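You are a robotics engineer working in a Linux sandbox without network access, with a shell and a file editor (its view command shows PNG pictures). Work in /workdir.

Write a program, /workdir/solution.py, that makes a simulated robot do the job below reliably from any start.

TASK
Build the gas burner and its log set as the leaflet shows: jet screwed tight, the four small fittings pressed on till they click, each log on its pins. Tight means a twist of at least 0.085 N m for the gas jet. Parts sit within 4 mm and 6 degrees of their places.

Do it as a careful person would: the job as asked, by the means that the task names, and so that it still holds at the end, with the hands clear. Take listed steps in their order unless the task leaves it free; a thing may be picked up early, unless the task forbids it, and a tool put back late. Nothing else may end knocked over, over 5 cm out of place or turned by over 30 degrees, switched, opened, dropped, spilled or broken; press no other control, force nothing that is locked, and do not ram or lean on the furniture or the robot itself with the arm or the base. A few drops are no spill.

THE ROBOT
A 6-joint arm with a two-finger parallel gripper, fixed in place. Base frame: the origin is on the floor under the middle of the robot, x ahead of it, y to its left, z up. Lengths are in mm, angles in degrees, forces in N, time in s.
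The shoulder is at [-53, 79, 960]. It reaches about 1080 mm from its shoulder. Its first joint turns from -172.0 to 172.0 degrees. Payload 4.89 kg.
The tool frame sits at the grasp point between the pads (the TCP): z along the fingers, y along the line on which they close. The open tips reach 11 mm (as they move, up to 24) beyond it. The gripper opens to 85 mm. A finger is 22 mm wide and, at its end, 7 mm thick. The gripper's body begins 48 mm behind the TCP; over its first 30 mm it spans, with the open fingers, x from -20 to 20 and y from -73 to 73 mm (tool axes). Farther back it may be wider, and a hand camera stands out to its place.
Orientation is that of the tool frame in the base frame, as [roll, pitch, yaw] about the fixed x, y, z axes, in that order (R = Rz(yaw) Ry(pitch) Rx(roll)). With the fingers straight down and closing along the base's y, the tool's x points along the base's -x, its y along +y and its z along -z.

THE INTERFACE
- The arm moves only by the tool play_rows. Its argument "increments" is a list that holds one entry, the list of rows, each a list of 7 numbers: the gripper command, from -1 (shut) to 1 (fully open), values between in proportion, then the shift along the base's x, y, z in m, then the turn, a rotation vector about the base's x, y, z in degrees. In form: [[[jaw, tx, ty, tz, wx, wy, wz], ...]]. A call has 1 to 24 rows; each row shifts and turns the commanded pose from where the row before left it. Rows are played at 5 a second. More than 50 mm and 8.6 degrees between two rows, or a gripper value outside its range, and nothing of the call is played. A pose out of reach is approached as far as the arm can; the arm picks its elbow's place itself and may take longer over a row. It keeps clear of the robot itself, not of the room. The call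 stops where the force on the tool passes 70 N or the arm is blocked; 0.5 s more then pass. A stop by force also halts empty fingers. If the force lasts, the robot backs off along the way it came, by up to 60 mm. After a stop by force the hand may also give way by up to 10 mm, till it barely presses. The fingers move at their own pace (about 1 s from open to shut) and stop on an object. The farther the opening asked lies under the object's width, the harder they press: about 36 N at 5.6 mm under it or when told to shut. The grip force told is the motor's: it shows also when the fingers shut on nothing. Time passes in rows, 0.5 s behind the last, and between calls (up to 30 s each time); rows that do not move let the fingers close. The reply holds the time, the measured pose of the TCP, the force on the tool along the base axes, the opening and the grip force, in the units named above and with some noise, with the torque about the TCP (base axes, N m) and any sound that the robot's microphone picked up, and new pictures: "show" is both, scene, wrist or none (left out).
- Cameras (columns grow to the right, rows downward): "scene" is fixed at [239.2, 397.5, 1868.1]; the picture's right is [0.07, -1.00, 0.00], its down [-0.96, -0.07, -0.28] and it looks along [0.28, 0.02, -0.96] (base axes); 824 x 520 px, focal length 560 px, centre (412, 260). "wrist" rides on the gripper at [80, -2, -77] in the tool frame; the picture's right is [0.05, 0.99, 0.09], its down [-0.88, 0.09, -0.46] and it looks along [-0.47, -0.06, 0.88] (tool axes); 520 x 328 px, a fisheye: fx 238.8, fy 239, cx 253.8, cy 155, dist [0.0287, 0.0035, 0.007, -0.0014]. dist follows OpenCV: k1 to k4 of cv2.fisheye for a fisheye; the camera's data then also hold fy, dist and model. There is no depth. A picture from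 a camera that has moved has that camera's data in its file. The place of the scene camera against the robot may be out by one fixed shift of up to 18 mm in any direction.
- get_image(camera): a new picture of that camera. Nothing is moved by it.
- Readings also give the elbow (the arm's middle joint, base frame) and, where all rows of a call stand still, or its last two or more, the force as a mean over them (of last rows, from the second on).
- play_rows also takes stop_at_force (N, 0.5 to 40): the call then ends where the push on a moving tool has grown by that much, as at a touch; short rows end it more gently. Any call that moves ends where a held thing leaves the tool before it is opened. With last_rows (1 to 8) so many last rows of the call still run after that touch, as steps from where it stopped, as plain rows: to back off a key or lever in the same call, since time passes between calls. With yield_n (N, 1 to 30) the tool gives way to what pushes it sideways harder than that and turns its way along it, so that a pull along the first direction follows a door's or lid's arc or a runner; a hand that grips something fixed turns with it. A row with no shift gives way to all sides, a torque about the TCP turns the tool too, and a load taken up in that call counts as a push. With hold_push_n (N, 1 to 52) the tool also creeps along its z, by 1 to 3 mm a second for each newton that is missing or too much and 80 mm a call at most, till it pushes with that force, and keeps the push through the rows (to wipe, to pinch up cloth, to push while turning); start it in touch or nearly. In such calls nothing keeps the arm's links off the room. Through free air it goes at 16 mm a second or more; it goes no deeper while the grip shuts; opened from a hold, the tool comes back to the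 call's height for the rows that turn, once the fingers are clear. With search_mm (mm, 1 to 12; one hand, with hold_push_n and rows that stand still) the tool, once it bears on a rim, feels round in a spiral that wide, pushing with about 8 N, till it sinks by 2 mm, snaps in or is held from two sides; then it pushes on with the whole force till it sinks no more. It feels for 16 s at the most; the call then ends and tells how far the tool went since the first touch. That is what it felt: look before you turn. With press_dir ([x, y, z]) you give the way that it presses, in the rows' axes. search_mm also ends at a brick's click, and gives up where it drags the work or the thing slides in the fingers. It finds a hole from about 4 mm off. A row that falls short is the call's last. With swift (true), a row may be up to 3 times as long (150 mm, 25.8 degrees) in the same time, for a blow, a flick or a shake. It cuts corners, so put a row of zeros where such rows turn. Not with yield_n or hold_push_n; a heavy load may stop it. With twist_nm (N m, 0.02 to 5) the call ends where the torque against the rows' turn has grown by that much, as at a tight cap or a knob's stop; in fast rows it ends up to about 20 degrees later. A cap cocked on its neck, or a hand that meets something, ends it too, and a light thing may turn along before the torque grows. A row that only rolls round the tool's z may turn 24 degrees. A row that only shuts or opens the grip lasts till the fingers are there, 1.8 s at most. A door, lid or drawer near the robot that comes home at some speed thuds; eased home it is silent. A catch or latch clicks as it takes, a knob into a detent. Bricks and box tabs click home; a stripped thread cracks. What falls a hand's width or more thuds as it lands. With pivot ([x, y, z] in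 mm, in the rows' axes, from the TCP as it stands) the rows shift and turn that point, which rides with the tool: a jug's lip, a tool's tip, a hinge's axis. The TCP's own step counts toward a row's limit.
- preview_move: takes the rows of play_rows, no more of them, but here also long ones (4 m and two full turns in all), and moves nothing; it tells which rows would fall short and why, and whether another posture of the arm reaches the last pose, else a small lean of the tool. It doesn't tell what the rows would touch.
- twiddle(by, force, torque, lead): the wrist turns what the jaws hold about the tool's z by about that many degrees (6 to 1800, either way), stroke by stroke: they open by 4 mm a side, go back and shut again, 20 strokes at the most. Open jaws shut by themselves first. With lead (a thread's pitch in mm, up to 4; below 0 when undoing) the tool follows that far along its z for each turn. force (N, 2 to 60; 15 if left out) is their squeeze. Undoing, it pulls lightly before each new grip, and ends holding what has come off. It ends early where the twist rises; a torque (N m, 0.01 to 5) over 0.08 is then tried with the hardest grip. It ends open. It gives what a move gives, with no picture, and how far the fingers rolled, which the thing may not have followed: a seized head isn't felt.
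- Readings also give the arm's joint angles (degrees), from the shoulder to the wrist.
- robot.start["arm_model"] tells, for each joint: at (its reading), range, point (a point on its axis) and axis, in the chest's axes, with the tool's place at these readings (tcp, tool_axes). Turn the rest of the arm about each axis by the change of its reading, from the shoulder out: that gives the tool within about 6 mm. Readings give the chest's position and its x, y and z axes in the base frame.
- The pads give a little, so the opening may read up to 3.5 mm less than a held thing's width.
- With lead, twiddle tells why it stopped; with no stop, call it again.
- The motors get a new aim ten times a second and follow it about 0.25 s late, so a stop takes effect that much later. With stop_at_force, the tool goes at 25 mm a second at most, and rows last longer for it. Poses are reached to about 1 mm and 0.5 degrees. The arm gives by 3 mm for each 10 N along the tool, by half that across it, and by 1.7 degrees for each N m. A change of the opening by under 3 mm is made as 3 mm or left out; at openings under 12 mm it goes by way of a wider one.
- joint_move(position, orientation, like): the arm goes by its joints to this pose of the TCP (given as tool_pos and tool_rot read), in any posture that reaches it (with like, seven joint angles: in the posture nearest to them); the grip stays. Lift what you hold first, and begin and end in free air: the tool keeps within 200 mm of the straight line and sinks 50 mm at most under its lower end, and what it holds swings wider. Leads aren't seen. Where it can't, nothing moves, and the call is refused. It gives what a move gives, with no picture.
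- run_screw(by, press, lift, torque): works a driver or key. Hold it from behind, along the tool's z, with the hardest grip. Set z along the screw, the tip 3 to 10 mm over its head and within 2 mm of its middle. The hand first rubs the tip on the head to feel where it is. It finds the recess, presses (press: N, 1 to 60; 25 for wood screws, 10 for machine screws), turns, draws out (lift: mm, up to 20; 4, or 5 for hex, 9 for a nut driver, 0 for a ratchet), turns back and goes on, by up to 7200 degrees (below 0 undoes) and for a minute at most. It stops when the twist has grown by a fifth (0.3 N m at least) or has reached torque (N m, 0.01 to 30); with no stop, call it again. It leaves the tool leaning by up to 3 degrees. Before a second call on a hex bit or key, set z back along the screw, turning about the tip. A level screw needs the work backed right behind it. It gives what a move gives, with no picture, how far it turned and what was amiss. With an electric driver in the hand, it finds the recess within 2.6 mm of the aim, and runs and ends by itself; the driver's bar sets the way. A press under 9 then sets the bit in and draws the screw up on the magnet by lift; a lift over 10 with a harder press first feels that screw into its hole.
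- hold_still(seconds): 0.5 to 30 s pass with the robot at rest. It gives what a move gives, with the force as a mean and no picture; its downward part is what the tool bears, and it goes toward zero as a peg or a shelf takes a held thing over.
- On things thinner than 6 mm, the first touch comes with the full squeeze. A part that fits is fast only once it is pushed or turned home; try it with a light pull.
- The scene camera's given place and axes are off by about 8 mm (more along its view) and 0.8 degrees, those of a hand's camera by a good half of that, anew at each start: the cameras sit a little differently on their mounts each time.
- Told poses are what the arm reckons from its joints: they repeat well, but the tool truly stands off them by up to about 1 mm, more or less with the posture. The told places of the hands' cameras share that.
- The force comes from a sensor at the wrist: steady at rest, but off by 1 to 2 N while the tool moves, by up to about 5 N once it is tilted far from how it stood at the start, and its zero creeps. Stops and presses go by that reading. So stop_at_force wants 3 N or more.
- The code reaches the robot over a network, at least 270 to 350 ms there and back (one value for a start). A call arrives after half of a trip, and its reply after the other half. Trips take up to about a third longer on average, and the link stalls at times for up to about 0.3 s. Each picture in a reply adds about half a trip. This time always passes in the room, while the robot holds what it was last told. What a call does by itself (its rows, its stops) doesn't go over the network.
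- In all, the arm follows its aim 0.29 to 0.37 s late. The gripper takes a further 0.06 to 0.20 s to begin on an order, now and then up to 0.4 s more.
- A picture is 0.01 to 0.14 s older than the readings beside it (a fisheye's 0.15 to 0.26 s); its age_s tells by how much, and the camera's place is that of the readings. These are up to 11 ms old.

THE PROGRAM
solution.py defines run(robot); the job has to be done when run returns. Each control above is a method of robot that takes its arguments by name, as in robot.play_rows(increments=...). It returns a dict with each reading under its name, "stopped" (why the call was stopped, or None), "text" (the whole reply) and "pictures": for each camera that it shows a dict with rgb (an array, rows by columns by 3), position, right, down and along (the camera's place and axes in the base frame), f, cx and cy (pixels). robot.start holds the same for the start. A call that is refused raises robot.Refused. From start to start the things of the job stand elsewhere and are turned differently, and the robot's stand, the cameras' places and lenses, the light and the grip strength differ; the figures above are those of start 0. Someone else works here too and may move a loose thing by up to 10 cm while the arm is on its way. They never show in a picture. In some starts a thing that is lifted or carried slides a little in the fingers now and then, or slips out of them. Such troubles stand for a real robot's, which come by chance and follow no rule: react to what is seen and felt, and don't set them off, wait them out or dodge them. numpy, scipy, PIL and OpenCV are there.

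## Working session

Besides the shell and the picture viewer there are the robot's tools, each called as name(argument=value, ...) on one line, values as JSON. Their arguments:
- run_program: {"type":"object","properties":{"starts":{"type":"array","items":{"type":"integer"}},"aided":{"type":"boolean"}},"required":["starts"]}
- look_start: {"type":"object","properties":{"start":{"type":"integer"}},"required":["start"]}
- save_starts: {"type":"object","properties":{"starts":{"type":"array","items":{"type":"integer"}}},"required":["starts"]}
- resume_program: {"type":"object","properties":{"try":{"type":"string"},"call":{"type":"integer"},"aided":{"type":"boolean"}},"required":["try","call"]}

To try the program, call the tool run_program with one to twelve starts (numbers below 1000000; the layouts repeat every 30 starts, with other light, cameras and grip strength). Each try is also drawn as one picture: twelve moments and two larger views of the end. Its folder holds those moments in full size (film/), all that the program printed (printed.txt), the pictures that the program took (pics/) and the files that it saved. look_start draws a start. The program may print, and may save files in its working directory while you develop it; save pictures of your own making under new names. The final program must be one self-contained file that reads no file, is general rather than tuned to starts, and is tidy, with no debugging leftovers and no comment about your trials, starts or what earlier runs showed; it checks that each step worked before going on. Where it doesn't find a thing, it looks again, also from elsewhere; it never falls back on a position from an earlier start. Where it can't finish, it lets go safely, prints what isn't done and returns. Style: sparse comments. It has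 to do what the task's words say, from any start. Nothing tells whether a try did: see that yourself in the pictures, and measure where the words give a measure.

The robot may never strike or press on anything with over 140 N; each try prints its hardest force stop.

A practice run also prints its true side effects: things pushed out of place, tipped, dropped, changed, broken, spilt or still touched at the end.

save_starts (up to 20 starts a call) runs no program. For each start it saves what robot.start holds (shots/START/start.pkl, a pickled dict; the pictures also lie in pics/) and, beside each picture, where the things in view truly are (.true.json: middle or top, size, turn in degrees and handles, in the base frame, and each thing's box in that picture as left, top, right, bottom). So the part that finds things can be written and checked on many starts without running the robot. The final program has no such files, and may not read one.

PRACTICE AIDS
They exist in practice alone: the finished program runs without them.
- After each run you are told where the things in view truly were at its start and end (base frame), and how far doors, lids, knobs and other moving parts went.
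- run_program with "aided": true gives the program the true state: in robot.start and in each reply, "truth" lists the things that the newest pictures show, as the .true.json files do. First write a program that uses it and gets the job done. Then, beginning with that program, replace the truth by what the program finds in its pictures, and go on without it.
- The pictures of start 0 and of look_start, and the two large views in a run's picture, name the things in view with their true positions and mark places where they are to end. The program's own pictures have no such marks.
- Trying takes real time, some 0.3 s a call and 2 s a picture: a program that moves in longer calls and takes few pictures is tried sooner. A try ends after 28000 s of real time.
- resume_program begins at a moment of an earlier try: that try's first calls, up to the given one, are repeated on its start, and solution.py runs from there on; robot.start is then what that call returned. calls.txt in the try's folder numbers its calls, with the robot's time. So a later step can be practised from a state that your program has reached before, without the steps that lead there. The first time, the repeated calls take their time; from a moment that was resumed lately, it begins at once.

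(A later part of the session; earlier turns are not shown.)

run_program(starts=[564,565,566,567,568,569,570,571,572,573])

```text
start 564: the program ran to its end; ended at 1260 s after 524 calls; force stops 0; side effects: none; picture: runs/092_start564/film.png
truly, at the start (base frame, mm): burner bar middle [338.0, 756.0, 758.0], turned 52.0 degrees; grate bar middle [651.0, 397.0, 782.0], turned -49.0 degrees; grate bar middle [697.0, 326.0, 782.0], turned -33.0 degrees; oak log middle [231.0, 812.0, 768.0], turned 64.0 degrees; ash log middle [68.0, 873.0, 768.0], turned -69.0 degrees; birch log middle [802.0, 233.0, 755.0], turned 46.0 degrees; charred log middle [782.0, 464.0, 755.0], turned -51.0 degrees; birch log middle [889.0, 542.0, 755.0], turned 133.0 degrees; gas jet middle [638.0, 722.0, 753.0], turned -28.0 degrees; pilot hood middle [445.0, 468.0, 752.0], turned 70.0 degrees; spark electrode middle [758.0, 591.0, 752.0], turned -176.0 degrees; flame sensor middle [692.0, 553.0, 750.0], turned 168.0 degrees; igniter button middle [720.0, 616.0, 754.0], turned -128.0 degrees
truly, at the end (base frame, mm): burner bar middle [502.0, 648.0, 788.0], turned -40.0 degrees; grate bar middle [443.0, 698.0, 798.0], turned 140.0 degrees; grate bar middle [565.0, 595.0, 798.0], turned -40.0 degrees; oak log middle [533.0, 681.0, 840.0], turned 140.0 degrees; ash log middle [475.0, 612.0, 840.0], turned 140.0 degrees; birch log middle [565.0, 596.0, 861.0], turned -155.0 degrees; charred log middle [504.0, 647.0, 861.0], turned -130.0 degrees; birch log middle [444.0, 697.0, 861.0], turned 75.0 degrees; pilot hood middle [372.0, 622.0, 781.0], turned 156.0 degrees; spark electrode middle [407.0, 593.0, 783.0], turned -40.0 degrees; flame sensor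 middle [441.0, 564.0, 785.0], turned -84.0 degrees; igniter button middle [522.0, 496.0, 774.0], turned -19.0 degrees; burner pan middle [493.0, 633.0, 768.0], turned -40.0 degrees; wooden rest middle [334.0, 780.0, 747.0], turned -27.0 degrees; leaflet middle [648.0, 946.0, 876.0], turned -49.0 degrees
gas jet: tightened with 0.29 N m
The burner and its log set are built.

start 565: the program ran to its end; ended at 1158 s after 500 calls; force stops 0; side effects: none; picture: runs/092_start565/film.png
truly, at the start (base frame, mm): burner bar middle [397.0, 752.0, 750.0], turned -135.0 degrees; grate bar middle [632.0, 297.0, 774.0], turned -37.0 degrees; grate bar middle [676.0, 220.0, 774.0], turned -52.0 degrees; oak log middle [216.0, 954.0, 759.0], turned -105.0 degrees; ash log middle [357.0, 803.0, 759.0], turned -135.0 degrees; birch log middle [724.0, 153.0, 747.0], turned 25.0 degrees; charred log middle [799.0, 95.0, 747.0], turned -112.0 degrees; birch log middle [880.0, 392.0, 747.0], turned 116.0 degrees; gas jet middle [529.0, 305.0, 744.0], turned 64.0 degrees; pilot hood middle [500.0, 354.0, 744.0], turned -45.0 degrees; spark electrode middle [689.0, 432.0, 743.0], turned -161.0 degrees; flame sensor middle [659.0, 635.0, 742.0], turned -142.0 degrees; igniter button middle [407.0, 486.0, 745.0], turned -114.0 degrees
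truly, at the end (base frame, mm): burner bar middle [555.0, 565.0, 780.0], turned -50.0 degrees; grate bar middle [505.0, 625.0, 790.0], turned 130.0 degrees; grate bar middle [609.0, 502.0, 790.0], turned 130.0 degrees; oak log middle [591.0, 593.0, 831.0], turned 130.0 degrees; ash log middle [522.0, 534.0, 831.0], turned -50.0 degrees; birch log middle [608.0, 503.0, 853.0], turned 15.0 degrees; charred log middle [557.0, 564.0, 853.0], turned 40.0 degrees; birch log middle [506.0, 624.0, 853.0], turned 65.0 degrees; pilot hood middle [423.0, 561.0, 773.0], turned 164.0 degrees; spark electrode middle [452.0, 527.0, 775.0], turned -48.0 degrees; flame sensor middle [481.0, 492.0, 777.0], turned -65.0 degrees; igniter button middle [548.0, 412.0, 765.0], turned -177.0 degrees; burner pan middle [543.0, 552.0, 760.0], turned -50.0 degrees; wooden rest middle [368.0, 697.0, 739.0], turned -43.0 degrees; leaflet middle [752.0, 796.0, 868.0], turned -58.0 degrees
gas jet: tightened with 0.25 N m
The burner and its log set are built.

start 566: the program ran to its end; ended at 1139 s after 482 calls; force stops 0; side effects: none; picture: runs/092_start566/film.png
truly, at the start (base frame, mm): burner bar middle [323.0, 814.0, 751.0], turned -119.0 degrees; grate bar middle [679.0, 591.0, 775.0], turned 150.0 degrees; grate bar middle [668.0, 469.0, 775.0], turned -47.0 degrees; oak log middle [62.0, 895.0, 761.0], turned 85.0 degrees; ash log middle [191.0, 802.0, 761.0], turned 65.0 degrees; birch log middle [827.0, 484.0, 748.0], turned -114.0 degrees; charred log middle [854.0, 650.0, 748.0], turned -103.0 degrees; birch log middle [926.0, 381.0, 748.0], turned 91.0 degrees; gas jet middle [513.0, 875.0, 746.0], turned 179.0 degrees; pilot hood middle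 [452.0, 515.0, 745.0], turned -75.0 degrees; spark electrode middle [718.0, 375.0, 745.0], turned -94.0 degrees; flame sensor middle [800.0, 558.0, 743.0], turned 51.0 degrees; igniter button middle [532.0, 453.0, 747.0], turned -145.0 degrees
truly, at the end (base frame, mm): burner bar middle [490.0, 693.0, 781.0], turned -32.0 degrees; grate bar middle [425.0, 734.0, 791.0], turned 148.0 degrees; grate bar middle [561.0, 650.0, 791.0], turned 148.0 degrees; oak log middle [517.0, 730.0, 833.0], turned 148.0 degrees; ash log middle [469.0, 654.0, 833.0], turned 148.0 degrees; birch log middle [426.0, 734.0, 854.0], turned -97.0 degrees; charred log middle [493.0, 692.0, 854.0], turned -122.0 degrees; birch log middle [560.0, 650.0, 854.0], turned -147.0 degrees; pilot hood middle [366.0, 649.0, 774.0], turned 163.0 degrees; spark electrode middle [404.0, 625.0, 776.0], turned -62.0 degrees; flame sensor middle [442.0, 601.0, 778.0], turned -46.0 degrees; igniter button middle [531.0, 546.0, 767.0], turned -160.0 degrees; burner pan middle [484.0, 677.0, 761.0], turned -32.0 degrees; wooden rest middle [275.0, 753.0, 740.0], turned -47.0 degrees; leaflet middle [607.0, 1016.0, 869.0], turned -33.0 degrees
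gas jet: tightened with 0.24 N m
The burner and its log set are built.

start 567: the program ran to its end; ended at 1184 s after 540 calls; force stops 0; side effects: none; picture: runs/092_start567/film.png
truly, at the start (base frame, mm): burner bar middle [239.0, 804.0, 757.0], turned 67.0 degrees; grate bar middle [619.0, 598.0, 781.0], turned 140.0 degrees; grate bar middle [684.0, 460.0, 781.0], turned -48.0 degrees; oak log middle [75.0, 910.0, 767.0], turned 56.0 degrees; ash log middle [134.0, 848.0, 767.0], turned 44.0 degrees; birch log middle [804.0, 609.0, 754.0], turned 136.0 degrees; charred log middle [716.0, 399.0, 754.0], turned 36.0 degrees; birch log middle [758.0, 563.0, 754.0], turned 149.0 degrees; gas jet middle [801.0, 459.0, 752.0], turned -81.0 degrees; pilot hood middle [834.0, 325.0, 751.0], turned -64.0 degrees; spark electrode middle [876.0, 498.0, 751.0], turned 178.0 degrees; flame sensor middle [712.0, 681.0, 749.0], turned 154.0 degrees; igniter button middle [585.0, 406.0, 753.0], turned -179.0 degrees; burner pan middle [444.0, 693.0, 767.0], turned -32.0 degrees; wooden rest middle [258.0, 847.0, 746.0], turned -26.0 degrees
truly, at the end (base frame, mm): burner bar middle [451.0, 709.0, 787.0], turned -32.0 degrees; grate bar middle [385.0, 751.0, 797.0], turned -32.0 degrees; grate bar middle [521.0, 666.0, 797.0], turned -32.0 degrees; oak log middle [477.0, 746.0, 839.0], turned -32.0 degrees; ash log middle [429.0, 670.0, 839.0], turned -32.0 degrees; birch log middle [520.0, 666.0, 860.0], turned -147.0 degrees; charred log middle [454.0, 708.0, 860.0], turned 58.0 degrees; birch log middle [386.0, 751.0, 860.0], turned -97.0 degrees; pilot hood middle [326.0, 665.0, 780.0], turned 165.0 degrees; spark electrode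 middle [364.0, 641.0, 782.0], turned -62.0 degrees; flame sensor middle [402.0, 617.0, 784.0], turned -47.0 degrees; igniter button middle [491.0, 561.0, 773.0], turned 74.0 degrees; burner pan middle [444.0, 693.0, 767.0], turned -32.0 degrees; leaflet middle [596.0, 958.0, 875.0], turned -24.0 degrees; wooden rest middle [258.0, 847.0, 746.0], turned -26.0 degrees
gas jet: tightened with 0.23 N m
The burner and its log set are built.

start 568: the program ran to its end; ended at 1213 s after 552 calls; force stops 0; side effects: none; picture: runs/092_start568/film.png
truly, at the start (base frame, mm): burner bar middle [610.0, 746.0, 746.0], turned 139.0 degrees; grate bar middle [484.0, 399.0, 776.0], turned 61.0 degrees; grate bar middle [702.0, 385.0, 776.0], turned -36.0 degrees; oak log middle [217.0, 849.0, 762.0], turned 58.0 degrees; ash log middle [117.0, 921.0, 762.0], turned 57.0 degrees; birch log middle [868.0, 409.0, 749.0], turned -73.0 degrees; charred log middle [742.0, 248.0, 749.0], turned 138.0 degrees; birch log middle [884.0, 659.0, 749.0], turned -99.0 degrees; gas jet middle [677.0, 513.0, 747.0], turned -55.0 degrees; pilot hood middle [615.0, 297.0, 746.0], turned 130.0 degrees; spark electrode middle [652.0, 425.0, 746.0], turned -107.0 degrees; flame sensor middle [773.0, 334.0, 744.0], turned -79.0 degrees; igniter button middle [780.0, 485.0, 748.0], turned -27.0 degrees
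truly, at the end (base frame, mm): burner bar middle [503.0, 640.0, 782.0], turned -46.0 degrees; grate bar middle [449.0, 696.0, 792.0], turned -46.0 degrees; grate bar middle [560.0, 581.0, 792.0], turned -46.0 degrees; oak log middle [536.0, 670.0, 834.0], turned -46.0 degrees; ash log middle [473.0, 607.0, 834.0], turned -46.0 degrees; birch log middle [559.0, 582.0, 855.0], turned -161.0 degrees; charred log middle [505.0, 638.0, 855.0], turned -136.0 degrees; birch log middle [450.0, 695.0, 855.0], turned 70.0 degrees; pilot hood middle [370.0, 626.0, 775.0], turned 146.0 degrees; spark electrode middle [402.0, 594.0, 777.0], turned -31.0 degrees; flame sensor middle [433.0, 562.0, 779.0], turned -46.0 degrees; igniter button middle [506.0, 487.0, 768.0], turned 90.0 degrees; burner pan middle [492.0, 626.0, 762.0], turned -46.0 degrees; wooden rest middle [287.0, 797.0, 741.0], turned -25.0 degrees; leaflet middle [612.0, 979.0, 870.0], turned -43.0 degrees
gas jet: tightened with 0.24 N m
The burner and its log set are built.

start 569: the program ran to its end; ended at 1062 s after 438 calls; force stops 0; side effects: none; picture: runs/092_start569/film.png
truly, at the start (base frame, mm): burner bar middle [217.0, 710.0, 759.0], turned 41.0 degrees; grate bar middle [527.0, 282.0, 783.0], turned -100.0 degrees; grate bar middle [628.0, 390.0, 783.0], turned 22.0 degrees; oak log middle [22.0, 857.0, 768.0], turned 53.0 degrees; ash log middle [120.0, 790.0, 768.0], turned -126.0 degrees; birch log middle [814.0, 218.0, 756.0], turned -100.0 degrees; charred log middle [799.0, 485.0, 756.0], turned 96.0 degrees; birch log middle [558.0, 642.0, 756.0], turned 123.0 degrees; gas jet middle [304.0, 444.0, 753.0], turned -25.0 degrees; pilot hood middle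 [647.0, 543.0, 753.0], turned -15.0 degrees; spark electrode middle [689.0, 255.0, 752.0], turned -88.0 degrees; flame sensor middle [735.0, 333.0, 751.0], turned 110.0 degrees; igniter button middle [329.0, 399.0, 754.0], turned -49.0 degrees; wooden rest middle [261.0, 756.0, 748.0], turned -55.0 degrees
truly, at the end (base frame, mm): burner bar middle [411.0, 587.0, 789.0], turned -42.0 degrees; grate bar middle [473.0, 532.0, 799.0], turned -42.0 degrees; grate bar middle [353.0, 639.0, 799.0], turned 138.0 degrees; oak log middle [443.0, 619.0, 840.0], turned -42.0 degrees; ash log middle [383.0, 553.0, 840.0], turned 138.0 degrees; birch log middle [472.0, 533.0, 862.0], turned 23.0 degrees; charred log middle [413.0, 586.0, 862.0], turned -132.0 degrees; birch log middle [354.0, 638.0, 862.0], turned 73.0 degrees; pilot hood middle [280.0, 565.0, 782.0], turned 166.0 degrees; spark electrode middle [314.0, 535.0, 784.0], turned -55.0 degrees; flame sensor middle [347.0, 505.0, 786.0], turned -57.0 degrees; igniter button middle [426.0, 435.0, 774.0], turned -135.0 degrees; burner pan middle [401.0, 573.0, 769.0], turned -42.0 degrees; wooden rest middle [261.0, 756.0, 748.0], turned -55.0 degrees; leaflet middle [646.0, 826.0, 877.0], turned -40.0 degrees
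gas jet: tightened with 0.22 N m
The burner and its log set are built.

start 570: the program ran to its end; ended at 1048 s after 443 calls; force stops 0; side effects: none; picture: runs/092_start570/film.png
truly, at the start (base frame, mm): burner bar middle [358.0, 583.0, 753.0], turned 38.0 degrees; grate bar middle [644.0, 172.0, 777.0], turned -55.0 degrees; grate bar middle [684.0, 84.0, 777.0], turned 147.0 degrees; oak log middle [347.0, 880.0, 763.0], turned 57.0 degrees; ash log middle [300.0, 670.0, 763.0], turned -119.0 degrees; birch log middle [758.0, 82.0, 750.0], turned -135.0 degrees; charred log middle [733.0, 479.0, 750.0], turned 140.0 degrees; birch log middle [863.0, 312.0, 750.0], turned -46.0 degrees; gas jet middle [510.0, 183.0, 748.0], turned 144.0 degrees; pilot hood middle [882.0, 36.0, 747.0], turned 69.0 degrees; spark electrode middle [790.0, 294.0, 747.0], turned -168.0 degrees; flame sensor middle [486.0, 270.0, 745.0], turned -173.0 degrees; igniter button middle [564.0, 219.0, 749.0], turned -146.0 degrees; wooden rest middle [341.0, 561.0, 742.0], turned -49.0 degrees; burner pan middle [541.0, 431.0, 763.0], turned -52.0 degrees
truly, at the end (base frame, mm): burner bar middle [552.0, 444.0, 783.0], turned -52.0 degrees; grate bar middle [505.0, 505.0, 793.0], turned 128.0 degrees; grate bar middle [603.0, 378.0, 793.0], turned -52.0 degrees; oak log middle [589.0, 469.0, 835.0], turned -52.0 degrees; ash log middle [519.0, 414.0, 835.0], turned 128.0 degrees; birch log middle [603.0, 380.0, 856.0], turned 13.0 degrees; charred log middle [555.0, 442.0, 856.0], turned 38.0 degrees; birch log middle [506.0, 505.0, 856.0], turned 63.0 degrees; pilot hood middle [420.0, 445.0, 776.0], turned 147.0 degrees; spark electrode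 middle [448.0, 410.0, 778.0], turned -83.0 degrees; flame sensor middle [476.0, 374.0, 780.0], turned -79.0 degrees; igniter button middle [540.0, 291.0, 769.0], turned 174.0 degrees; burner pan middle [541.0, 431.0, 763.0], turned -52.0 degrees; wooden rest middle [341.0, 561.0, 742.0], turned -49.0 degrees; leaflet middle [828.0, 665.0, 871.0], turned -56.0 degrees
gas jet: tightened with 0.21 N m
The burner and its log set are built.

start 571: the program ran to its end; ended at 1604 s after 608 calls; force stops 0; side effects: none; picture: runs/092_start571/film.png
truly, at the start (base frame, mm): burner bar middle [346.0, 677.0, 758.0], turned 65.0 degrees; grate bar middle [615.0, 312.0, 782.0], turned 75.0 degrees; grate bar middle [787.0, 270.0, 782.0], turned -78.0 degrees; oak log middle [353.0, 847.0, 767.0], turned 57.0 degrees; ash log middle [208.0, 892.0, 767.0], turned -166.0 degrees; birch log middle [846.0, 178.0, 755.0], turned -150.0 degrees; charred log middle [806.0, 479.0, 755.0], turned 167.0 degrees; birch log middle [943.0, 589.0, 755.0], turned 132.0 degrees; gas jet middle [683.0, 708.0, 752.0], turned 42.0 degrees; pilot hood middle [501.0, 388.0, 752.0], turned 146.0 degrees; spark electrode middle [469.0, 437.0, 751.0], turned 59.0 degrees; flame sensor middle [845.0, 364.0, 750.0], turned -1.0 degrees; igniter button middle [738.0, 445.0, 753.0], turned -125.0 degrees; burner pan middle [571.0, 602.0, 768.0], turned -32.0 degrees; wooden rest middle [355.0, 661.0, 747.0], turned -27.0 degrees
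truly, at the end (base frame, mm): burner bar middle [578.0, 619.0, 788.0], turned -32.0 degrees; grate bar middle [512.0, 660.0, 798.0], turned 148.0 degrees; grate bar middle [648.0, 575.0, 798.0], turned -31.0 degrees; oak log middle [603.0, 656.0, 839.0], turned -31.0 degrees; ash log middle [556.0, 579.0, 839.0], turned 149.0 degrees; birch log middle [647.0, 576.0, 861.0], turned 33.0 degrees; charred log middle [579.0, 617.0, 861.0], turned -122.0 degrees; birch log middle [513.0, 660.0, 861.0], turned -96.0 degrees; pilot hood middle [453.0, 573.0, 781.0], turned 148.0 degrees; spark electrode middle [492.0, 550.0, 783.0], turned -92.0 degrees; flame sensor middle [530.0, 526.0, 785.0], turned -61.0 degrees; igniter button middle [620.0, 471.0, 773.0], turned 173.0 degrees; burner pan middle [571.0, 602.0, 768.0], turned -32.0 degrees; wooden rest middle [355.0, 661.0, 747.0], turned -27.0 degrees; leaflet middle [746.0, 864.0, 875.0], turned -34.0 degrees
gas jet: tightened with 0.33 N m
burner bar: the part slipped out of the fingers
burner bar: the burner bar could not be taken
birch log: the part slipped out of the fingers
The burner and its log set are built.

start 572: the program ran to its end; ended at 1156 s after 514 calls; force stops 0; side effects: none; picture: runs/092_start572/film.png
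truly, at the start (base frame, mm): burner bar middle [621.0, -212.0, 745.0], turned -49.0 degrees; grate bar middle [278.0, -549.0, 770.0], turned -114.0 degrees; grate bar middle [167.0, -612.0, 770.0], turned -167.0 degrees; oak log middle [894.0, -83.0, 755.0], turned -26.0 degrees; ash log middle [738.0, -119.0, 755.0], turned 136.0 degrees; birch log middle [106.0, -766.0, 743.0], turned -167.0 degrees; charred log middle [472.0, -781.0, 743.0], turned -139.0 degrees; birch log middle [331.0, -725.0, 743.0], turned -135.0 degrees; gas jet middle [55.0, -673.0, 740.0], turned 7.0 degrees; pilot hood middle [279.0, -381.0, 739.0], turned 104.0 degrees; spark electrode middle [400.0, -631.0, 739.0], turned -2.0 degrees; flame sensor middle [285.0, -486.0, 738.0], turned 137.0 degrees; igniter button middle [495.0, -630.0, 741.0], turned -89.0 degrees; wooden rest middle [661.0, -229.0, 735.0], turned -152.0 degrees
truly, at the end (base frame, mm): burner bar middle [521.0, -407.0, 776.0], turned -133.0 degrees; grate bar middle [573.0, -350.0, 786.0], turned -133.0 degrees; grate bar middle [465.0, -468.0, 786.0], turned -132.0 degrees; oak log middle [553.0, -440.0, 827.0], turned 48.0 degrees; ash log middle [486.0, -378.0, 827.0], turned -132.0 degrees; birch log middle [466.0, -467.0, 849.0], turned 112.0 degrees; charred log middle [519.0, -409.0, 849.0], turned 138.0 degrees; birch log middle [572.0, -351.0, 849.0], turned 163.0 degrees; pilot hood middle [500.0, -276.0, 769.0], turned 64.0 degrees; spark electrode middle [470.0, -309.0, 771.0], turned -177.0 degrees; flame sensor middle [439.0, -342.0, 773.0], turned -162.0 degrees; igniter button middle [368.0, -420.0, 761.0], turned -114.0 degrees; burner pan middle [506.0, -397.0, 756.0], turned -133.0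 degrees; wooden rest middle [661.0, -229.0, 735.0], turned -152.0 degrees; leaflet middle [767.0, -570.0, 863.0], turned -123.0 degrees
gas jet: tightened with 0.24 N m
The burner and its log set are built.

start 573: the program ran to its end; ended at 1051 s after 462 calls; force stops 0; side effects: none; picture: runs/092_start573/film.png
truly, at the start (base frame, mm): 
truly, at the end (base frame, mm): 
gas jet: tightened with 0.26 N m
The burner and its log set are built.
```

View /workdir/runs/092_start573/film.png

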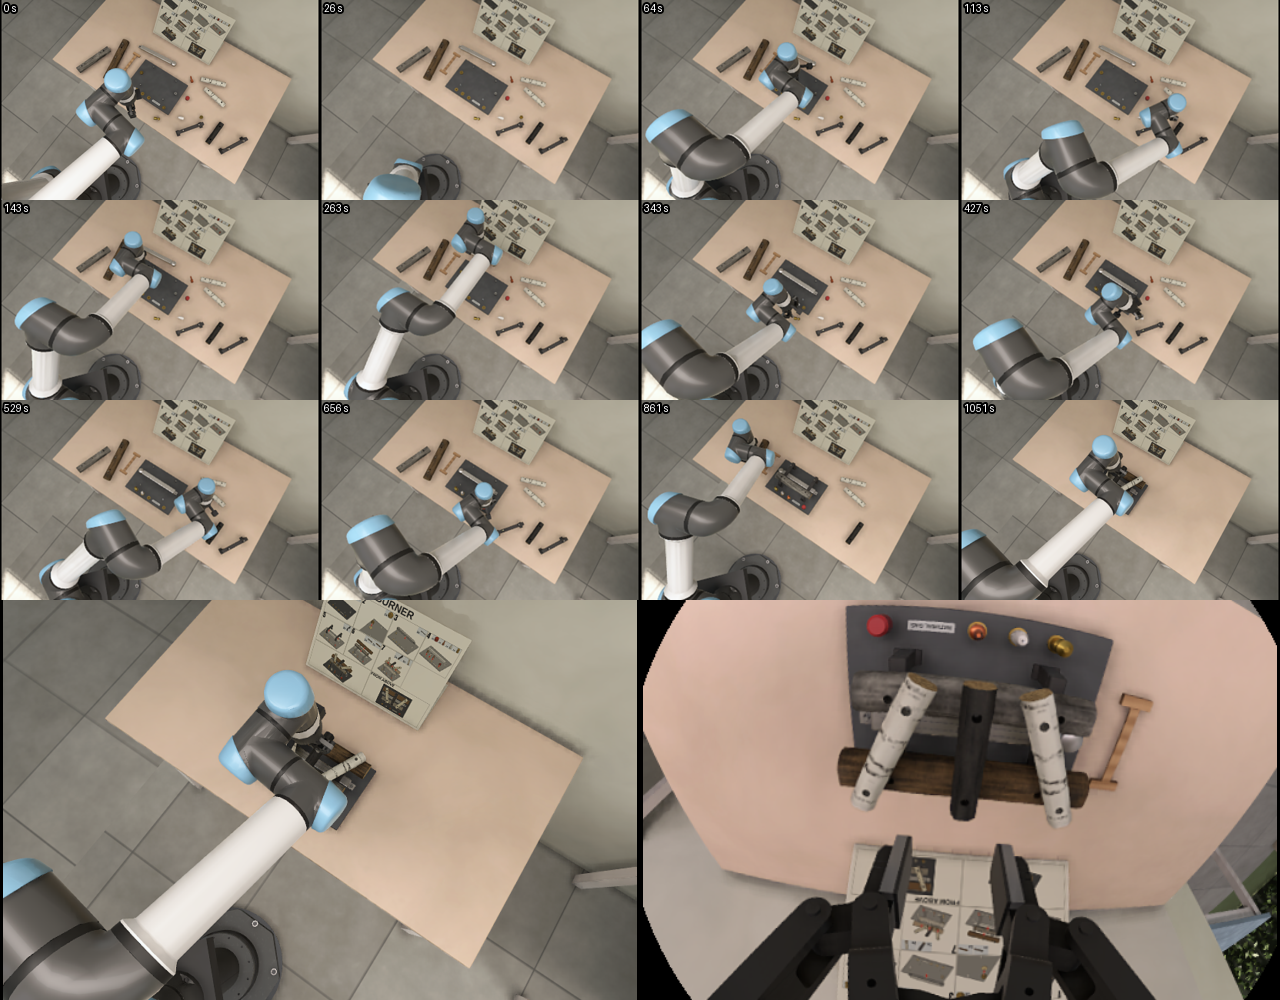

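run_program(starts=[574,575,576,577,578,579,580,581,582,583])

```text
start 574: the program ran to its end; ended at 1322 s after 535 calls; force stops 0; side effects: none; picture: runs/093_start574/film.png
truly, at the start (base frame, mm): burner bar middle [254.0, 711.0, 748.0], turned 64.0 degrees; grate bar middle [676.0, 516.0, 772.0], turned -44.0 degrees; grate bar middle [650.0, 369.0, 772.0], turned -34.0 degrees; oak log middle [165.0, 747.0, 758.0], turned 59.0 degrees; ash log middle [-33.0, 827.0, 758.0], turned 174.0 degrees; birch log middle [820.0, 342.0, 745.0], turned -57.0 degrees; charred log middle [814.0, 648.0, 745.0], turned -135.0 degrees; birch log middle [644.0, 716.0, 745.0], turned 145.0 degrees; gas jet middle [402.0, 471.0, 743.0], turned 125.0 degrees; pilot hood middle [686.0, 279.0, 742.0], turned -31.0 degrees; spark electrode middle [751.0, 471.0, 742.0], turned 71.0 degrees; flame sensor middle [443.0, 777.0, 740.0], turned 38.0 degrees; igniter button middle [468.0, 386.0, 744.0], turned -63.0 degrees; burner pan middle [432.0, 622.0, 758.0], turned -30.0 degrees
truly, at the end (base frame, mm): burner bar middle [439.0, 638.0, 778.0], turned -30.0 degrees; grate bar middle [372.0, 678.0, 788.0], turned -30.0 degrees; grate bar middle [510.0, 597.0, 788.0], turned 150.0 degrees; oak log middle [463.0, 677.0, 830.0], turned -30.0 degrees; ash log middle [418.0, 599.0, 830.0], turned 150.0 degrees; birch log middle [509.0, 597.0, 851.0], turned 35.0 degrees; charred log middle [441.0, 637.0, 851.0], turned 60.0 degrees; birch log middle [372.0, 677.0, 851.0], turned 85.0 degrees; pilot hood middle [315.0, 590.0, 771.0], turned -171.0 degrees; spark electrode middle [354.0, 568.0, 773.0], turned -15.0 degrees; flame sensor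 middle [393.0, 545.0, 775.0], turned -45.0 degrees; igniter button middle [483.0, 492.0, 764.0], turned 132.0 degrees; burner pan middle [432.0, 622.0, 758.0], turned -30.0 degrees; wooden rest middle [245.0, 727.0, 737.0], turned -30.0 degrees; leaflet middle [563.0, 960.0, 866.0], turned -33.0 degrees
gas jet: tightened with 0.39 N m
grate bar: the part slipped out of the fingers
The burner and its log set are built.

start 575: the program ran to its end; ended at 1078 s after 451 calls; force stops 0; side effects: none; picture: runs/093_start575/film.png
truly, at the start (base frame, mm): burner bar middle [681.0, 19.0, 759.0], turned 146.0 degrees; grate bar middle [328.0, -330.0, 785.0], turned -114.0 degrees; grate bar middle [300.0, -400.0, 785.0], turned -124.0 degrees; oak log middle [783.0, 66.0, 771.0], turned -51.0 degrees; ash log middle [763.0, 196.0, 771.0], turned -38.0 degrees; birch log middle [357.0, -261.0, 758.0], turned -47.0 degrees; charred log middle [292.0, -538.0, 758.0], turned -74.0 degrees; birch log middle [457.0, -414.0, 758.0], turned 73.0 degrees; gas jet middle [183.0, -446.0, 756.0], turned 139.0 degrees; pilot hood middle [575.0, -569.0, 755.0], turned -44.0 degrees; spark electrode middle [446.0, -82.0, 755.0], turned -58.0 degrees; flame sensor middle [373.0, -476.0, 753.0], turned -141.0 degrees; igniter button middle [603.0, -410.0, 757.0], turned 127.0 degrees; burner pan middle [575.0, -167.0, 771.0], turned -126.0 degrees
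truly, at the end (base frame, mm): burner bar middle [591.0, -175.0, 791.0], turned -126.0 degrees; grate bar middle [637.0, -113.0, 801.0], turned 54.0 degrees; grate bar middle [542.0, -242.0, 801.0], turned 54.0 degrees; oak log middle [626.0, -204.0, 843.0], turned 54.0 degrees; ash log middle [553.0, -151.0, 843.0], turned -126.0 degrees; birch log middle [637.0, -114.0, 864.0], turned -11.0 degrees; charred log middle [590.0, -178.0, 864.0], turned -36.0 degrees; birch log middle [543.0, -241.0, 864.0], turned -61.0 degrees; pilot hood middle [556.0, -47.0, 784.0], turned 100.0 degrees; spark electrode middle [529.0, -84.0, 786.0], turned -122.0 degrees; flame sensor middle [503.0, -120.0, 788.0], turned -125.0 degrees; igniter button middle [441.0, -204.0, 777.0], turned 91.0 degrees; burner pan middle [576.0, -167.0, 771.0], turned -126.0 degrees; wooden rest middle [708.0, 32.0, 750.0], turned -139.0 degrees; leaflet middle [913.0, -320.0, 879.0], turned -131.0 degrees
gas jet: tightened with 0.24 N m
The burner and its log set are built.

start 576: the program ran to its end; ended at 1173 s after 514 calls; force stops 0; side effects: none; picture: runs/093_start576/film.png
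truly, at the start (base frame, mm): burner bar middle [338.0, 650.0, 748.0], turned 48.0 degrees; grate bar middle [895.0, 381.0, 772.0], turned 71.0 degrees; grate bar middle [724.0, 294.0, 772.0], turned -118.0 degrees; oak log middle [334.0, 790.0, 757.0], turned 59.0 degrees; ash log middle [181.0, 862.0, 757.0], turned -104.0 degrees; birch log middle [923.0, 232.0, 745.0], turned 168.0 degrees; charred log middle [709.0, 199.0, 745.0], turned -13.0 degrees; birch log middle [743.0, 503.0, 745.0], turned -127.0 degrees; gas jet middle [594.0, 671.0, 742.0], turned -38.0 degrees; pilot hood middle [609.0, 315.0, 742.0], turned 151.0 degrees; spark electrode middle [579.0, 269.0, 741.0], turned 74.0 degrees; flame sensor middle [491.0, 290.0, 740.0], turned -85.0 degrees; igniter button middle [818.0, 160.0, 743.0], turned 97.0 degrees; wooden rest middle [346.0, 670.0, 737.0], turned -41.0 degrees; burner pan middle [510.0, 532.0, 758.0], turned -39.0 degrees
truly, at the end (base frame, mm): burner bar middle [519.0, 548.0, 778.0], turned -39.0 degrees; grate bar middle [583.0, 496.0, 788.0], turned 141.0 degrees; grate bar middle [458.0, 596.0, 788.0], turned -39.0 degrees; oak log middle [549.0, 582.0, 829.0], turned -39.0 degrees; ash log middle [493.0, 511.0, 829.0], turned 141.0 degrees; birch log middle [582.0, 496.0, 851.0], turned 26.0 degrees; charred log middle [521.0, 546.0, 851.0], turned 51.0 degrees; birch log middle [459.0, 596.0, 851.0], turned 76.0 degrees; pilot hood middle [389.0, 518.0, 771.0], turned 176.0 degrees; spark electrode middle [424.0, 489.0, 773.0], turned -38.0 degrees; flame sensor middle [460.0, 461.0, 775.0], turned -67.0 degrees; igniter button middle [541.0, 396.0, 763.0], turned 58.0 degrees; burner pan middle [510.0, 532.0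, 758.0], turned -39.0 degrees; wooden rest middle [346.0, 670.0, 737.0], turned -41.0 degrees; leaflet middle [750.0, 797.0, 865.0], turned -41.0 degrees
gas jet: tightened with 0.29 N m
The burner and its log set are built.

start 577: the program ran to its end; ended at 1108 s after 502 calls; force stops 0; side effects: none; picture: runs/093_start577/film.png
truly, at the start (base frame, mm): burner bar middle [143.0, 701.0, 758.0], turned 56.0 degrees; grate bar middle [50.0, 926.0, 782.0], turned 159.0 degrees; grate bar middle [547.0, 395.0, 782.0], turned -25.0 degrees; oak log middle [58.0, 765.0, 768.0], turned 63.0 degrees; ash log middle [371.0, 397.0, 768.0], turned -39.0 degrees; birch log middle [810.0, 532.0, 755.0], turned 122.0 degrees; charred log middle [619.0, 299.0, 755.0], turned 32.0 degrees; birch log middle [695.0, 433.0, 755.0], turned 48.0 degrees; gas jet middle [497.0, 758.0, 753.0], turned -125.0 degrees; pilot hood middle [605.0, 514.0, 752.0], turned -140.0 degrees; spark electrode middle [722.0, 273.0, 752.0], turned -31.0 degrees; flame sensor middle [609.0, 367.0, 750.0], turned -85.0 degrees; igniter button middle [585.0, 633.0, 754.0], turned 140.0 degrees; burner pan middle [388.0, 612.0, 768.0], turned -43.0 degrees; wooden rest middle [135.0, 681.0, 747.0], turned -42.0 degrees
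truly, at the end (base frame, mm): burner bar middle [398.0, 627.0, 788.0], turned -43.0 degrees; grate bar middle [459.0, 571.0, 798.0], turned -43.0 degrees; grate bar middle [342.0, 680.0, 798.0], turned 137.0 degrees; oak log middle [431.0, 658.0, 840.0], turned -43.0 degrees; ash log middle [369.0, 593.0, 840.0], turned -43.0 degrees; birch log middle [457.0, 571.0, 861.0], turned 22.0 degrees; charred log middle [400.0, 624.0, 861.0], turned -133.0 degrees; birch log middle [343.0, 680.0, 861.0], turned 72.0 degrees; pilot hood middle [267.0, 607.0, 781.0], turned 151.0 degrees; spark electrode middle [299.0, 576.0, 783.0], turned -44.0 degrees; flame sensor middle [332.0, 546.0, 785.0], turned -58.0 degrees; igniter button middle [409.0, 474.0, 774.0], turned 158.0 degrees; burner pan middle [388.0, 612.0, 768.0], turned -43.0 degrees; wooden rest middle [135.0, 681.0, 747.0], turned -42.0 degrees; leaflet middle [651.0, 838.0, 876.0], turned -35.0 degrees
gas jet: tightened with 0.33 N m
birch log: the part slipped out of the fingers
The burner and its log set are built.

start 578: the program ran to its end; ended at 1307 s after 557 calls; force stops 0; side effects: none; picture: runs/093_start578/film.png
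truly, at the start (base frame, mm): burner bar middle [147.0, 673.0, 754.0], turned 67.0 degrees; grate bar middle [527.0, 389.0, 777.0], turned -44.0 degrees; grate bar middle [638.0, 176.0, 777.0], turned 67.0 degrees; oak log middle [165.0, 870.0, 763.0], turned 49.0 degrees; ash log middle [27.0, 947.0, 763.0], turned -123.0 degrees; birch log middle [683.0, 288.0, 750.0], turned -69.0 degrees; charred log middle [642.0, 462.0, 750.0], turned -40.0 degrees; birch log middle [738.0, 539.0, 750.0], turned -179.0 degrees; gas jet middle [476.0, 470.0, 748.0], turned -128.0 degrees; pilot hood middle [383.0, 368.0, 747.0], turned 169.0 degrees; spark electrode middle [527.0, 628.0, 747.0], turned -169.0 degrees; flame sensor middle [549.0, 309.0, 746.0], turned 150.0 degrees; igniter button middle [419.0, 778.0, 749.0], turned -123.0 degrees; wooden rest middle [151.0, 703.0, 742.0], turned -39.0 degrees; burner pan middle [342.0, 594.0, 763.0], turned -38.0 degrees
truly, at the end (base frame, mm): burner bar middle [350.0, 609.0, 784.0], turned -37.0 degrees; grate bar middle [288.0, 656.0, 793.0], turned 143.0 degrees; grate bar middle [416.0, 559.0, 793.0], turned -37.0 degrees; oak log middle [379.0, 642.0, 835.0], turned 143.0 degrees; ash log middle [324.0, 571.0, 835.0], turned -37.0 degrees; birch log middle [415.0, 559.0, 856.0], turned 28.0 degrees; charred log middle [352.0, 607.0, 856.0], turned -128.0 degrees; birch log middle [289.0, 656.0, 856.0], turned -103.0 degrees; pilot hood middle [221.0, 577.0, 777.0], turned 155.0 degrees; spark electrode middle [257.0, 550.0, 779.0], turned -37.0 degrees; flame sensor middle [293.0, 522.0, 781.0], turned -52.0 degrees; igniter button middle [376.0, 458.0, 769.0], turned -127.0 degrees; burner pan middle [342.0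, 594.0, 763.0], turned -38.0 degrees; wooden rest middle [151.0, 703.0, 742.0], turned -39.0 degrees; leaflet middle [529.0, 889.0, 871.0], turned -36.0 degrees
gas jet: tightened with 0.27 N m
birch log: the part slipped out of the fingers
The burner and its log set are built.

start 579: the program ran to its end; ended at 1093 s after 452 calls; force stops 0; side effects: none; picture: runs/093_start579/film.png
truly, at the start (base frame, mm): burner bar middle [634.0, -267.0, 763.0], turned 128.0 degrees; grate bar middle [250.0, -287.0, 787.0], turned 138.0 degrees; grate bar middle [192.0, -524.0, 787.0], turned -76.0 degrees; oak log middle [879.0, -64.0, 773.0], turned -66.0 degrees; ash log middle [676.0, -134.0, 773.0], turned -22.0 degrees; birch log middle [63.0, -568.0, 760.0], turned -35.0 degrees; charred log middle [444.0, -772.0, 760.0], turned 126.0 degrees; birch log middle [244.0, -737.0, 760.0], turned -30.0 degrees; gas jet middle [232.0, -406.0, 758.0], turned -159.0 degrees; pilot hood middle [168.0, -481.0, 757.0], turned -151.0 degrees; spark electrode middle [290.0, -619.0, 757.0], turned -32.0 degrees; flame sensor middle [119.0, -647.0, 755.0], turned 147.0 degrees; igniter button middle [396.0, -584.0, 759.0], turned -145.0 degrees; burner pan middle [445.0, -361.0, 773.0], turned -139.0 degrees
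truly, at the end (base frame, mm): burner bar middle [458.0, -373.0, 793.0], turned -139.0 degrees; grate bar middle [517.0, -323.0, 803.0], turned 41.0 degrees; grate bar middle [396.0, -427.0, 803.0], turned 41.0 degrees; oak log middle [486.0, -409.0, 845.0], turned 41.0 degrees; ash log middle [428.0, -341.0, 845.0], turned -139.0 degrees; birch log middle [397.0, -426.0, 866.0], turned -74.0 degrees; charred log middle [457.0, -375.0, 866.0], turned -50.0 degrees; birch log middle [516.0, -323.0, 866.0], turned -24.0 degrees; pilot hood middle [453.0, -240.0, 786.0], turned 70.0 degrees; spark electrode middle [419.0, -270.0, 788.0], turned -138.0 degrees; flame sensor middle [385.0, -299.0, 790.0], turned -124.0 degrees; igniter button middle [305.0, -367.0, 779.0], turned -59.0 degrees; burner pan middle [445.0, -361.0, 773.0], turned -139.0 degrees; wooden rest middle [617.0, -228.0, 752.0], turned -132.0 degrees; leaflet middle [735.0, -578.0, 881.0], turned -142.0 degrees
gas jet: tightened with 0.33 N m
The burner and its log set are built.

start 580: the program ran to its end; ended at 1151 s after 485 calls; force stops 0; side effects: none; picture: runs/093_start580/film.png
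truly, at the start (base frame, mm): burner bar middle [370.0, 830.0, 757.0], turned 59.0 degrees; grate bar middle [623.0, 268.0, 780.0], turned 55.0 degrees; grate bar middle [632.0, 412.0, 780.0], turned -27.0 degrees; oak log middle [276.0, 836.0, 766.0], turned -114.0 degrees; ash log middle [142.0, 882.0, 766.0], turned -155.0 degrees; birch log middle [801.0, 264.0, 753.0], turned -115.0 degrees; charred log middle [746.0, 512.0, 753.0], turned 121.0 degrees; birch log middle [903.0, 524.0, 753.0], turned -53.0 degrees; gas jet middle [730.0, 700.0, 751.0], turned -30.0 degrees; pilot hood middle [628.0, 693.0, 750.0], turned -23.0 degrees; spark electrode middle [504.0, 371.0, 750.0], turned -83.0 degrees; flame sensor middle [350.0, 502.0, 749.0], turned -158.0 degrees; igniter button middle [454.0, 405.0, 752.0], turned -121.0 degrees; burner pan middle [495.0, 619.0, 766.0], turned -53.0 degrees
truly, at the end (base frame, mm): burner bar middle [507.0, 631.0, 787.0], turned -53.0 degrees; grate bar middle [556.0, 565.0, 796.0], turned -53.0 degrees; grate bar middle [461.0, 694.0, 796.0], turned 127.0 degrees; oak log middle [544.0, 656.0, 838.0], turned 127.0 degrees; ash log middle [473.0, 603.0, 838.0], turned -53.0 degrees; birch log middle [556.0, 566.0, 859.0], turned 12.0 degrees; charred log middle [509.0, 629.0, 859.0], turned -143.0 degrees; birch log middle [461.0, 693.0, 859.0], turned -118.0 degrees; pilot hood middle [374.0, 635.0, 780.0], turned 173.0 degrees; spark electrode middle [401.0, 599.0, 782.0], turned -50.0 degrees; flame sensor middle [428.0, 563.0, 784.0], turned -83.0 degrees; igniter button middle [491.0, 479.0, 772.0], turned -25.0 degrees; burner pan middle [494.0, 619.0, 766.0], turned -53.0 degrees; wooden rest middle [358.0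, 819.0, 745.0], turned -24.0 degrees; leaflet middle [756.0, 847.0, 874.0], turned -35.0 degrees
gas jet: tightened with 0.26 N m
pilot hood: the part slipped out of the fingers
The burner and its log set are built.

start 581: the program ran to its end; ended at 1179 s after 511 calls; force stops 0; side effects: none; picture: runs/093_start581/film.png
truly, at the start (base frame, mm): burner bar middle [566.0, 397.0, 746.0], turned 29.0 degrees; grate bar middle [700.0, -93.0, 770.0], turned -60.0 degrees; grate bar middle [672.0, -183.0, 770.0], turned -53.0 degrees; oak log middle [598.0, 635.0, 756.0], turned -149.0 degrees; ash log middle [562.0, 505.0, 756.0], turned 28.0 degrees; birch log middle [998.0, -45.0, 743.0], turned -104.0 degrees; charred log middle [679.0, -309.0, 743.0], turned -44.0 degrees; birch log middle [849.0, -181.0, 743.0], turned -50.0 degrees; gas jet middle [795.0, 16.0, 741.0], turned 29.0 degrees; pilot hood middle [969.0, 118.0, 740.0], turned 106.0 degrees; spark electrode middle [678.0, -15.0, 740.0], turned 82.0 degrees; flame sensor middle [848.0, 105.0, 738.0], turned -37.0 degrees; igniter button middle [829.0, -9.0, 742.0], turned 117.0 degrees; wooden rest middle [597.0, 413.0, 735.0], turned -60.0 degrees; burner pan middle [648.0, 192.0, 756.0], turned -127.0 degrees
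truly, at the end (base frame, mm): burner bar middle [664.0, 184.0, 776.0], turned -127.0 degrees; grate bar middle [711.0, 246.0, 786.0], turned 53.0 degrees; grate bar middle [614.0, 118.0, 786.0], turned 53.0 degrees; oak log middle [699.0, 155.0, 828.0], turned 53.0 degrees; ash log middle [626.0, 209.0, 828.0], turned 53.0 degrees; birch log middle [711.0, 245.0, 849.0], turned -12.0 degrees; charred log middle [662.0, 182.0, 849.0], turned -37.0 degrees; birch log middle [615.0, 119.0, 849.0], turned -62.0 degrees; pilot hood middle [631.0, 312.0, 769.0], turned 100.0 degrees; spark electrode middle [604.0, 276.0, 771.0], turned 142.0 degrees; flame sensor middle [576.0, 241.0, 773.0], turned 114.0 degrees; igniter button middle [513.0, 157.0, 762.0], turned 65.0 degrees; burner pan middle [648.0, 192.0, 756.0], turned -127.0 degrees; wooden rest middle [597.0, 413.0, 735.0], turned -60.0 degrees; leaflet middle [940.0, 392.0, 864.0], turned -72.0 degrees
gas jet: tightened with 0.29 N m
The burner and its log set are built.

start 582: the program ran to its end; ended at 1562 s after 633 calls; force stops 0; side effects: none; picture: runs/093_start582/film.png
truly, at the start (base frame, mm): burner bar middle [431.0, 758.0, 753.0], turned 42.0 degrees; grate bar middle [892.0, 477.0, 777.0], turned -163.0 degrees; grate bar middle [685.0, 311.0, 777.0], turned 6.0 degrees; oak log middle [291.0, 705.0, 762.0], turned 55.0 degrees; ash log middle [274.0, 954.0, 762.0], turned -92.0 degrees; birch log middle [736.0, 395.0, 750.0], turned -53.0 degrees; charred log middle [823.0, 416.0, 750.0], turned -44.0 degrees; birch log middle [740.0, 211.0, 750.0], turned 37.0 degrees; gas jet middle [952.0, 338.0, 747.0], turned 59.0 degrees; pilot hood middle [656.0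, 660.0, 747.0], turned 20.0 degrees; spark electrode middle [880.0, 272.0, 746.0], turned 29.0 degrees; flame sensor middle [869.0, 156.0, 745.0], turned 66.0 degrees; igniter button middle [548.0, 271.0, 748.0], turned -102.0 degrees; burner pan middle [515.0, 520.0, 763.0], turned -42.0 degrees
truly, at the end (base frame, mm): burner bar middle [525.0, 535.0, 783.0], turned -42.0 degrees; grate bar middle [587.0, 480.0, 793.0], turned 139.0 degrees; grate bar middle [467.0, 586.0, 793.0], turned 138.0 degrees; oak log middle [557.0, 566.0, 834.0], turned -41.0 degrees; ash log middle [497.0, 499.0, 834.0], turned 139.0 degrees; birch log middle [468.0, 586.0, 856.0], turned -107.0 degrees; charred log middle [527.0, 533.0, 856.0], turned 48.0 degrees; birch log middle [586.0, 481.0, 856.0], turned -156.0 degrees; pilot hood middle [394.0, 512.0, 776.0], turned 154.0 degrees; spark electrode middle [427.0, 482.0, 778.0], turned -87.0 degrees; flame sensor middle [461.0, 452.0, 780.0], turned -56.0 degrees; igniter button middle [540.0, 382.0, 768.0], turned -40.0 degrees; burner pan middle [515.0, 520.0, 763.0], turned -42.0 degrees; wooden rest middle [442.0, 745.0, 742.0], turned -41.0 degrees; leaflet middle [770.0, 798.0, 870.0], turned -42.0 degrees
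gas jet: tightened with 0.39 N m
birch log: the part slipped out of the fingers
The burner and its log set are built.

start 583: the program ran to its end; ended at 1176 s after 523 calls; force stops 0; side effects: none; picture: runs/093_start583/film.png
truly, at the start (base frame, mm): burner bar middle [414.0, 654.0, 746.0], turned 40.0 degrees; grate bar middle [826.0, 402.0, 770.0], turned 59.0 degrees; grate bar middle [685.0, 131.0, 770.0], turned -63.0 degrees; oak log middle [346.0, 740.0, 756.0], turned 41.0 degrees; ash log middle [259.0, 877.0, 756.0], turned -28.0 degrees; birch log middle [801.0, 221.0, 743.0], turned 148.0 degrees; charred log middle [721.0, 51.0, 743.0], turned -8.0 degrees; birch log middle [856.0, 261.0, 743.0], turned -50.0 degrees; gas jet middle [584.0, 152.0, 741.0], turned -81.0 degrees; pilot hood middle [703.0, 351.0, 740.0], turned 34.0 degrees; spark electrode middle [820.0, 73.0, 740.0], turned -14.0 degrees; flame sensor middle [446.0, 273.0, 738.0], turned -65.0 degrees; igniter button middle [614.0, 286.0, 742.0], turned 59.0 degrees; burner pan middle [521.0, 469.0, 756.0], turned -51.0 degrees; wooden rest middle [430.0, 685.0, 735.0], turned -42.0 degrees
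truly, at the end (base frame, mm): burner bar middle [532.0, 482.0, 776.0], turned -51.0 degrees; grate bar middle [484.0, 542.0, 786.0], turned -51.0 degrees; grate bar middle [585.0, 418.0, 786.0], turned -51.0 degrees; oak log middle [570.0, 507.0, 828.0], turned -51.0 degrees; ash log middle [500.0, 451.0, 828.0], turned 129.0 degrees; birch log middle [485.0, 541.0, 849.0], turned -116.0 degrees; charred log middle [535.0, 480.0, 849.0], turned 39.0 degrees; birch log middle [585.0, 418.0, 849.0], turned 14.0 degrees; pilot hood middle [400.0, 480.0, 769.0], turned 144.0 degrees; spark electrode middle [428.0, 445.0, 771.0], turned -36.0 degrees; flame sensor middle [456.0, 410.0, 773.0], turned -81.0 degrees; igniter button middle [523.0, 329.0, 762.0], turned 146.0 degrees; burner pan middle [521.0, 468.0, 756.0], turned -51.0 degrees; wooden rest middle [430.0, 685.0, 735.0], turned -42.0 degrees; leaflet middle [697.0, 740.0, 864.0], turned -49.0 degrees
gas jet: tightened with 0.24 N m
burner bar: the part slipped out of the fingers
grate bar: the part slipped out of the fingers
The burner and its log set are built.
```

```bash
cd /workdir; md5sum solution.py dev/final_092.py runs/093_start583/solution.py
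```

```text
633e2ce27728826da7dffdf267fd5d94  solution.py
633e2ce27728826da7dffdf267fd5d94  dev/final_092.py
633e2ce27728826da7dffdf267fd5d94  runs/093_start583/solution.py
```

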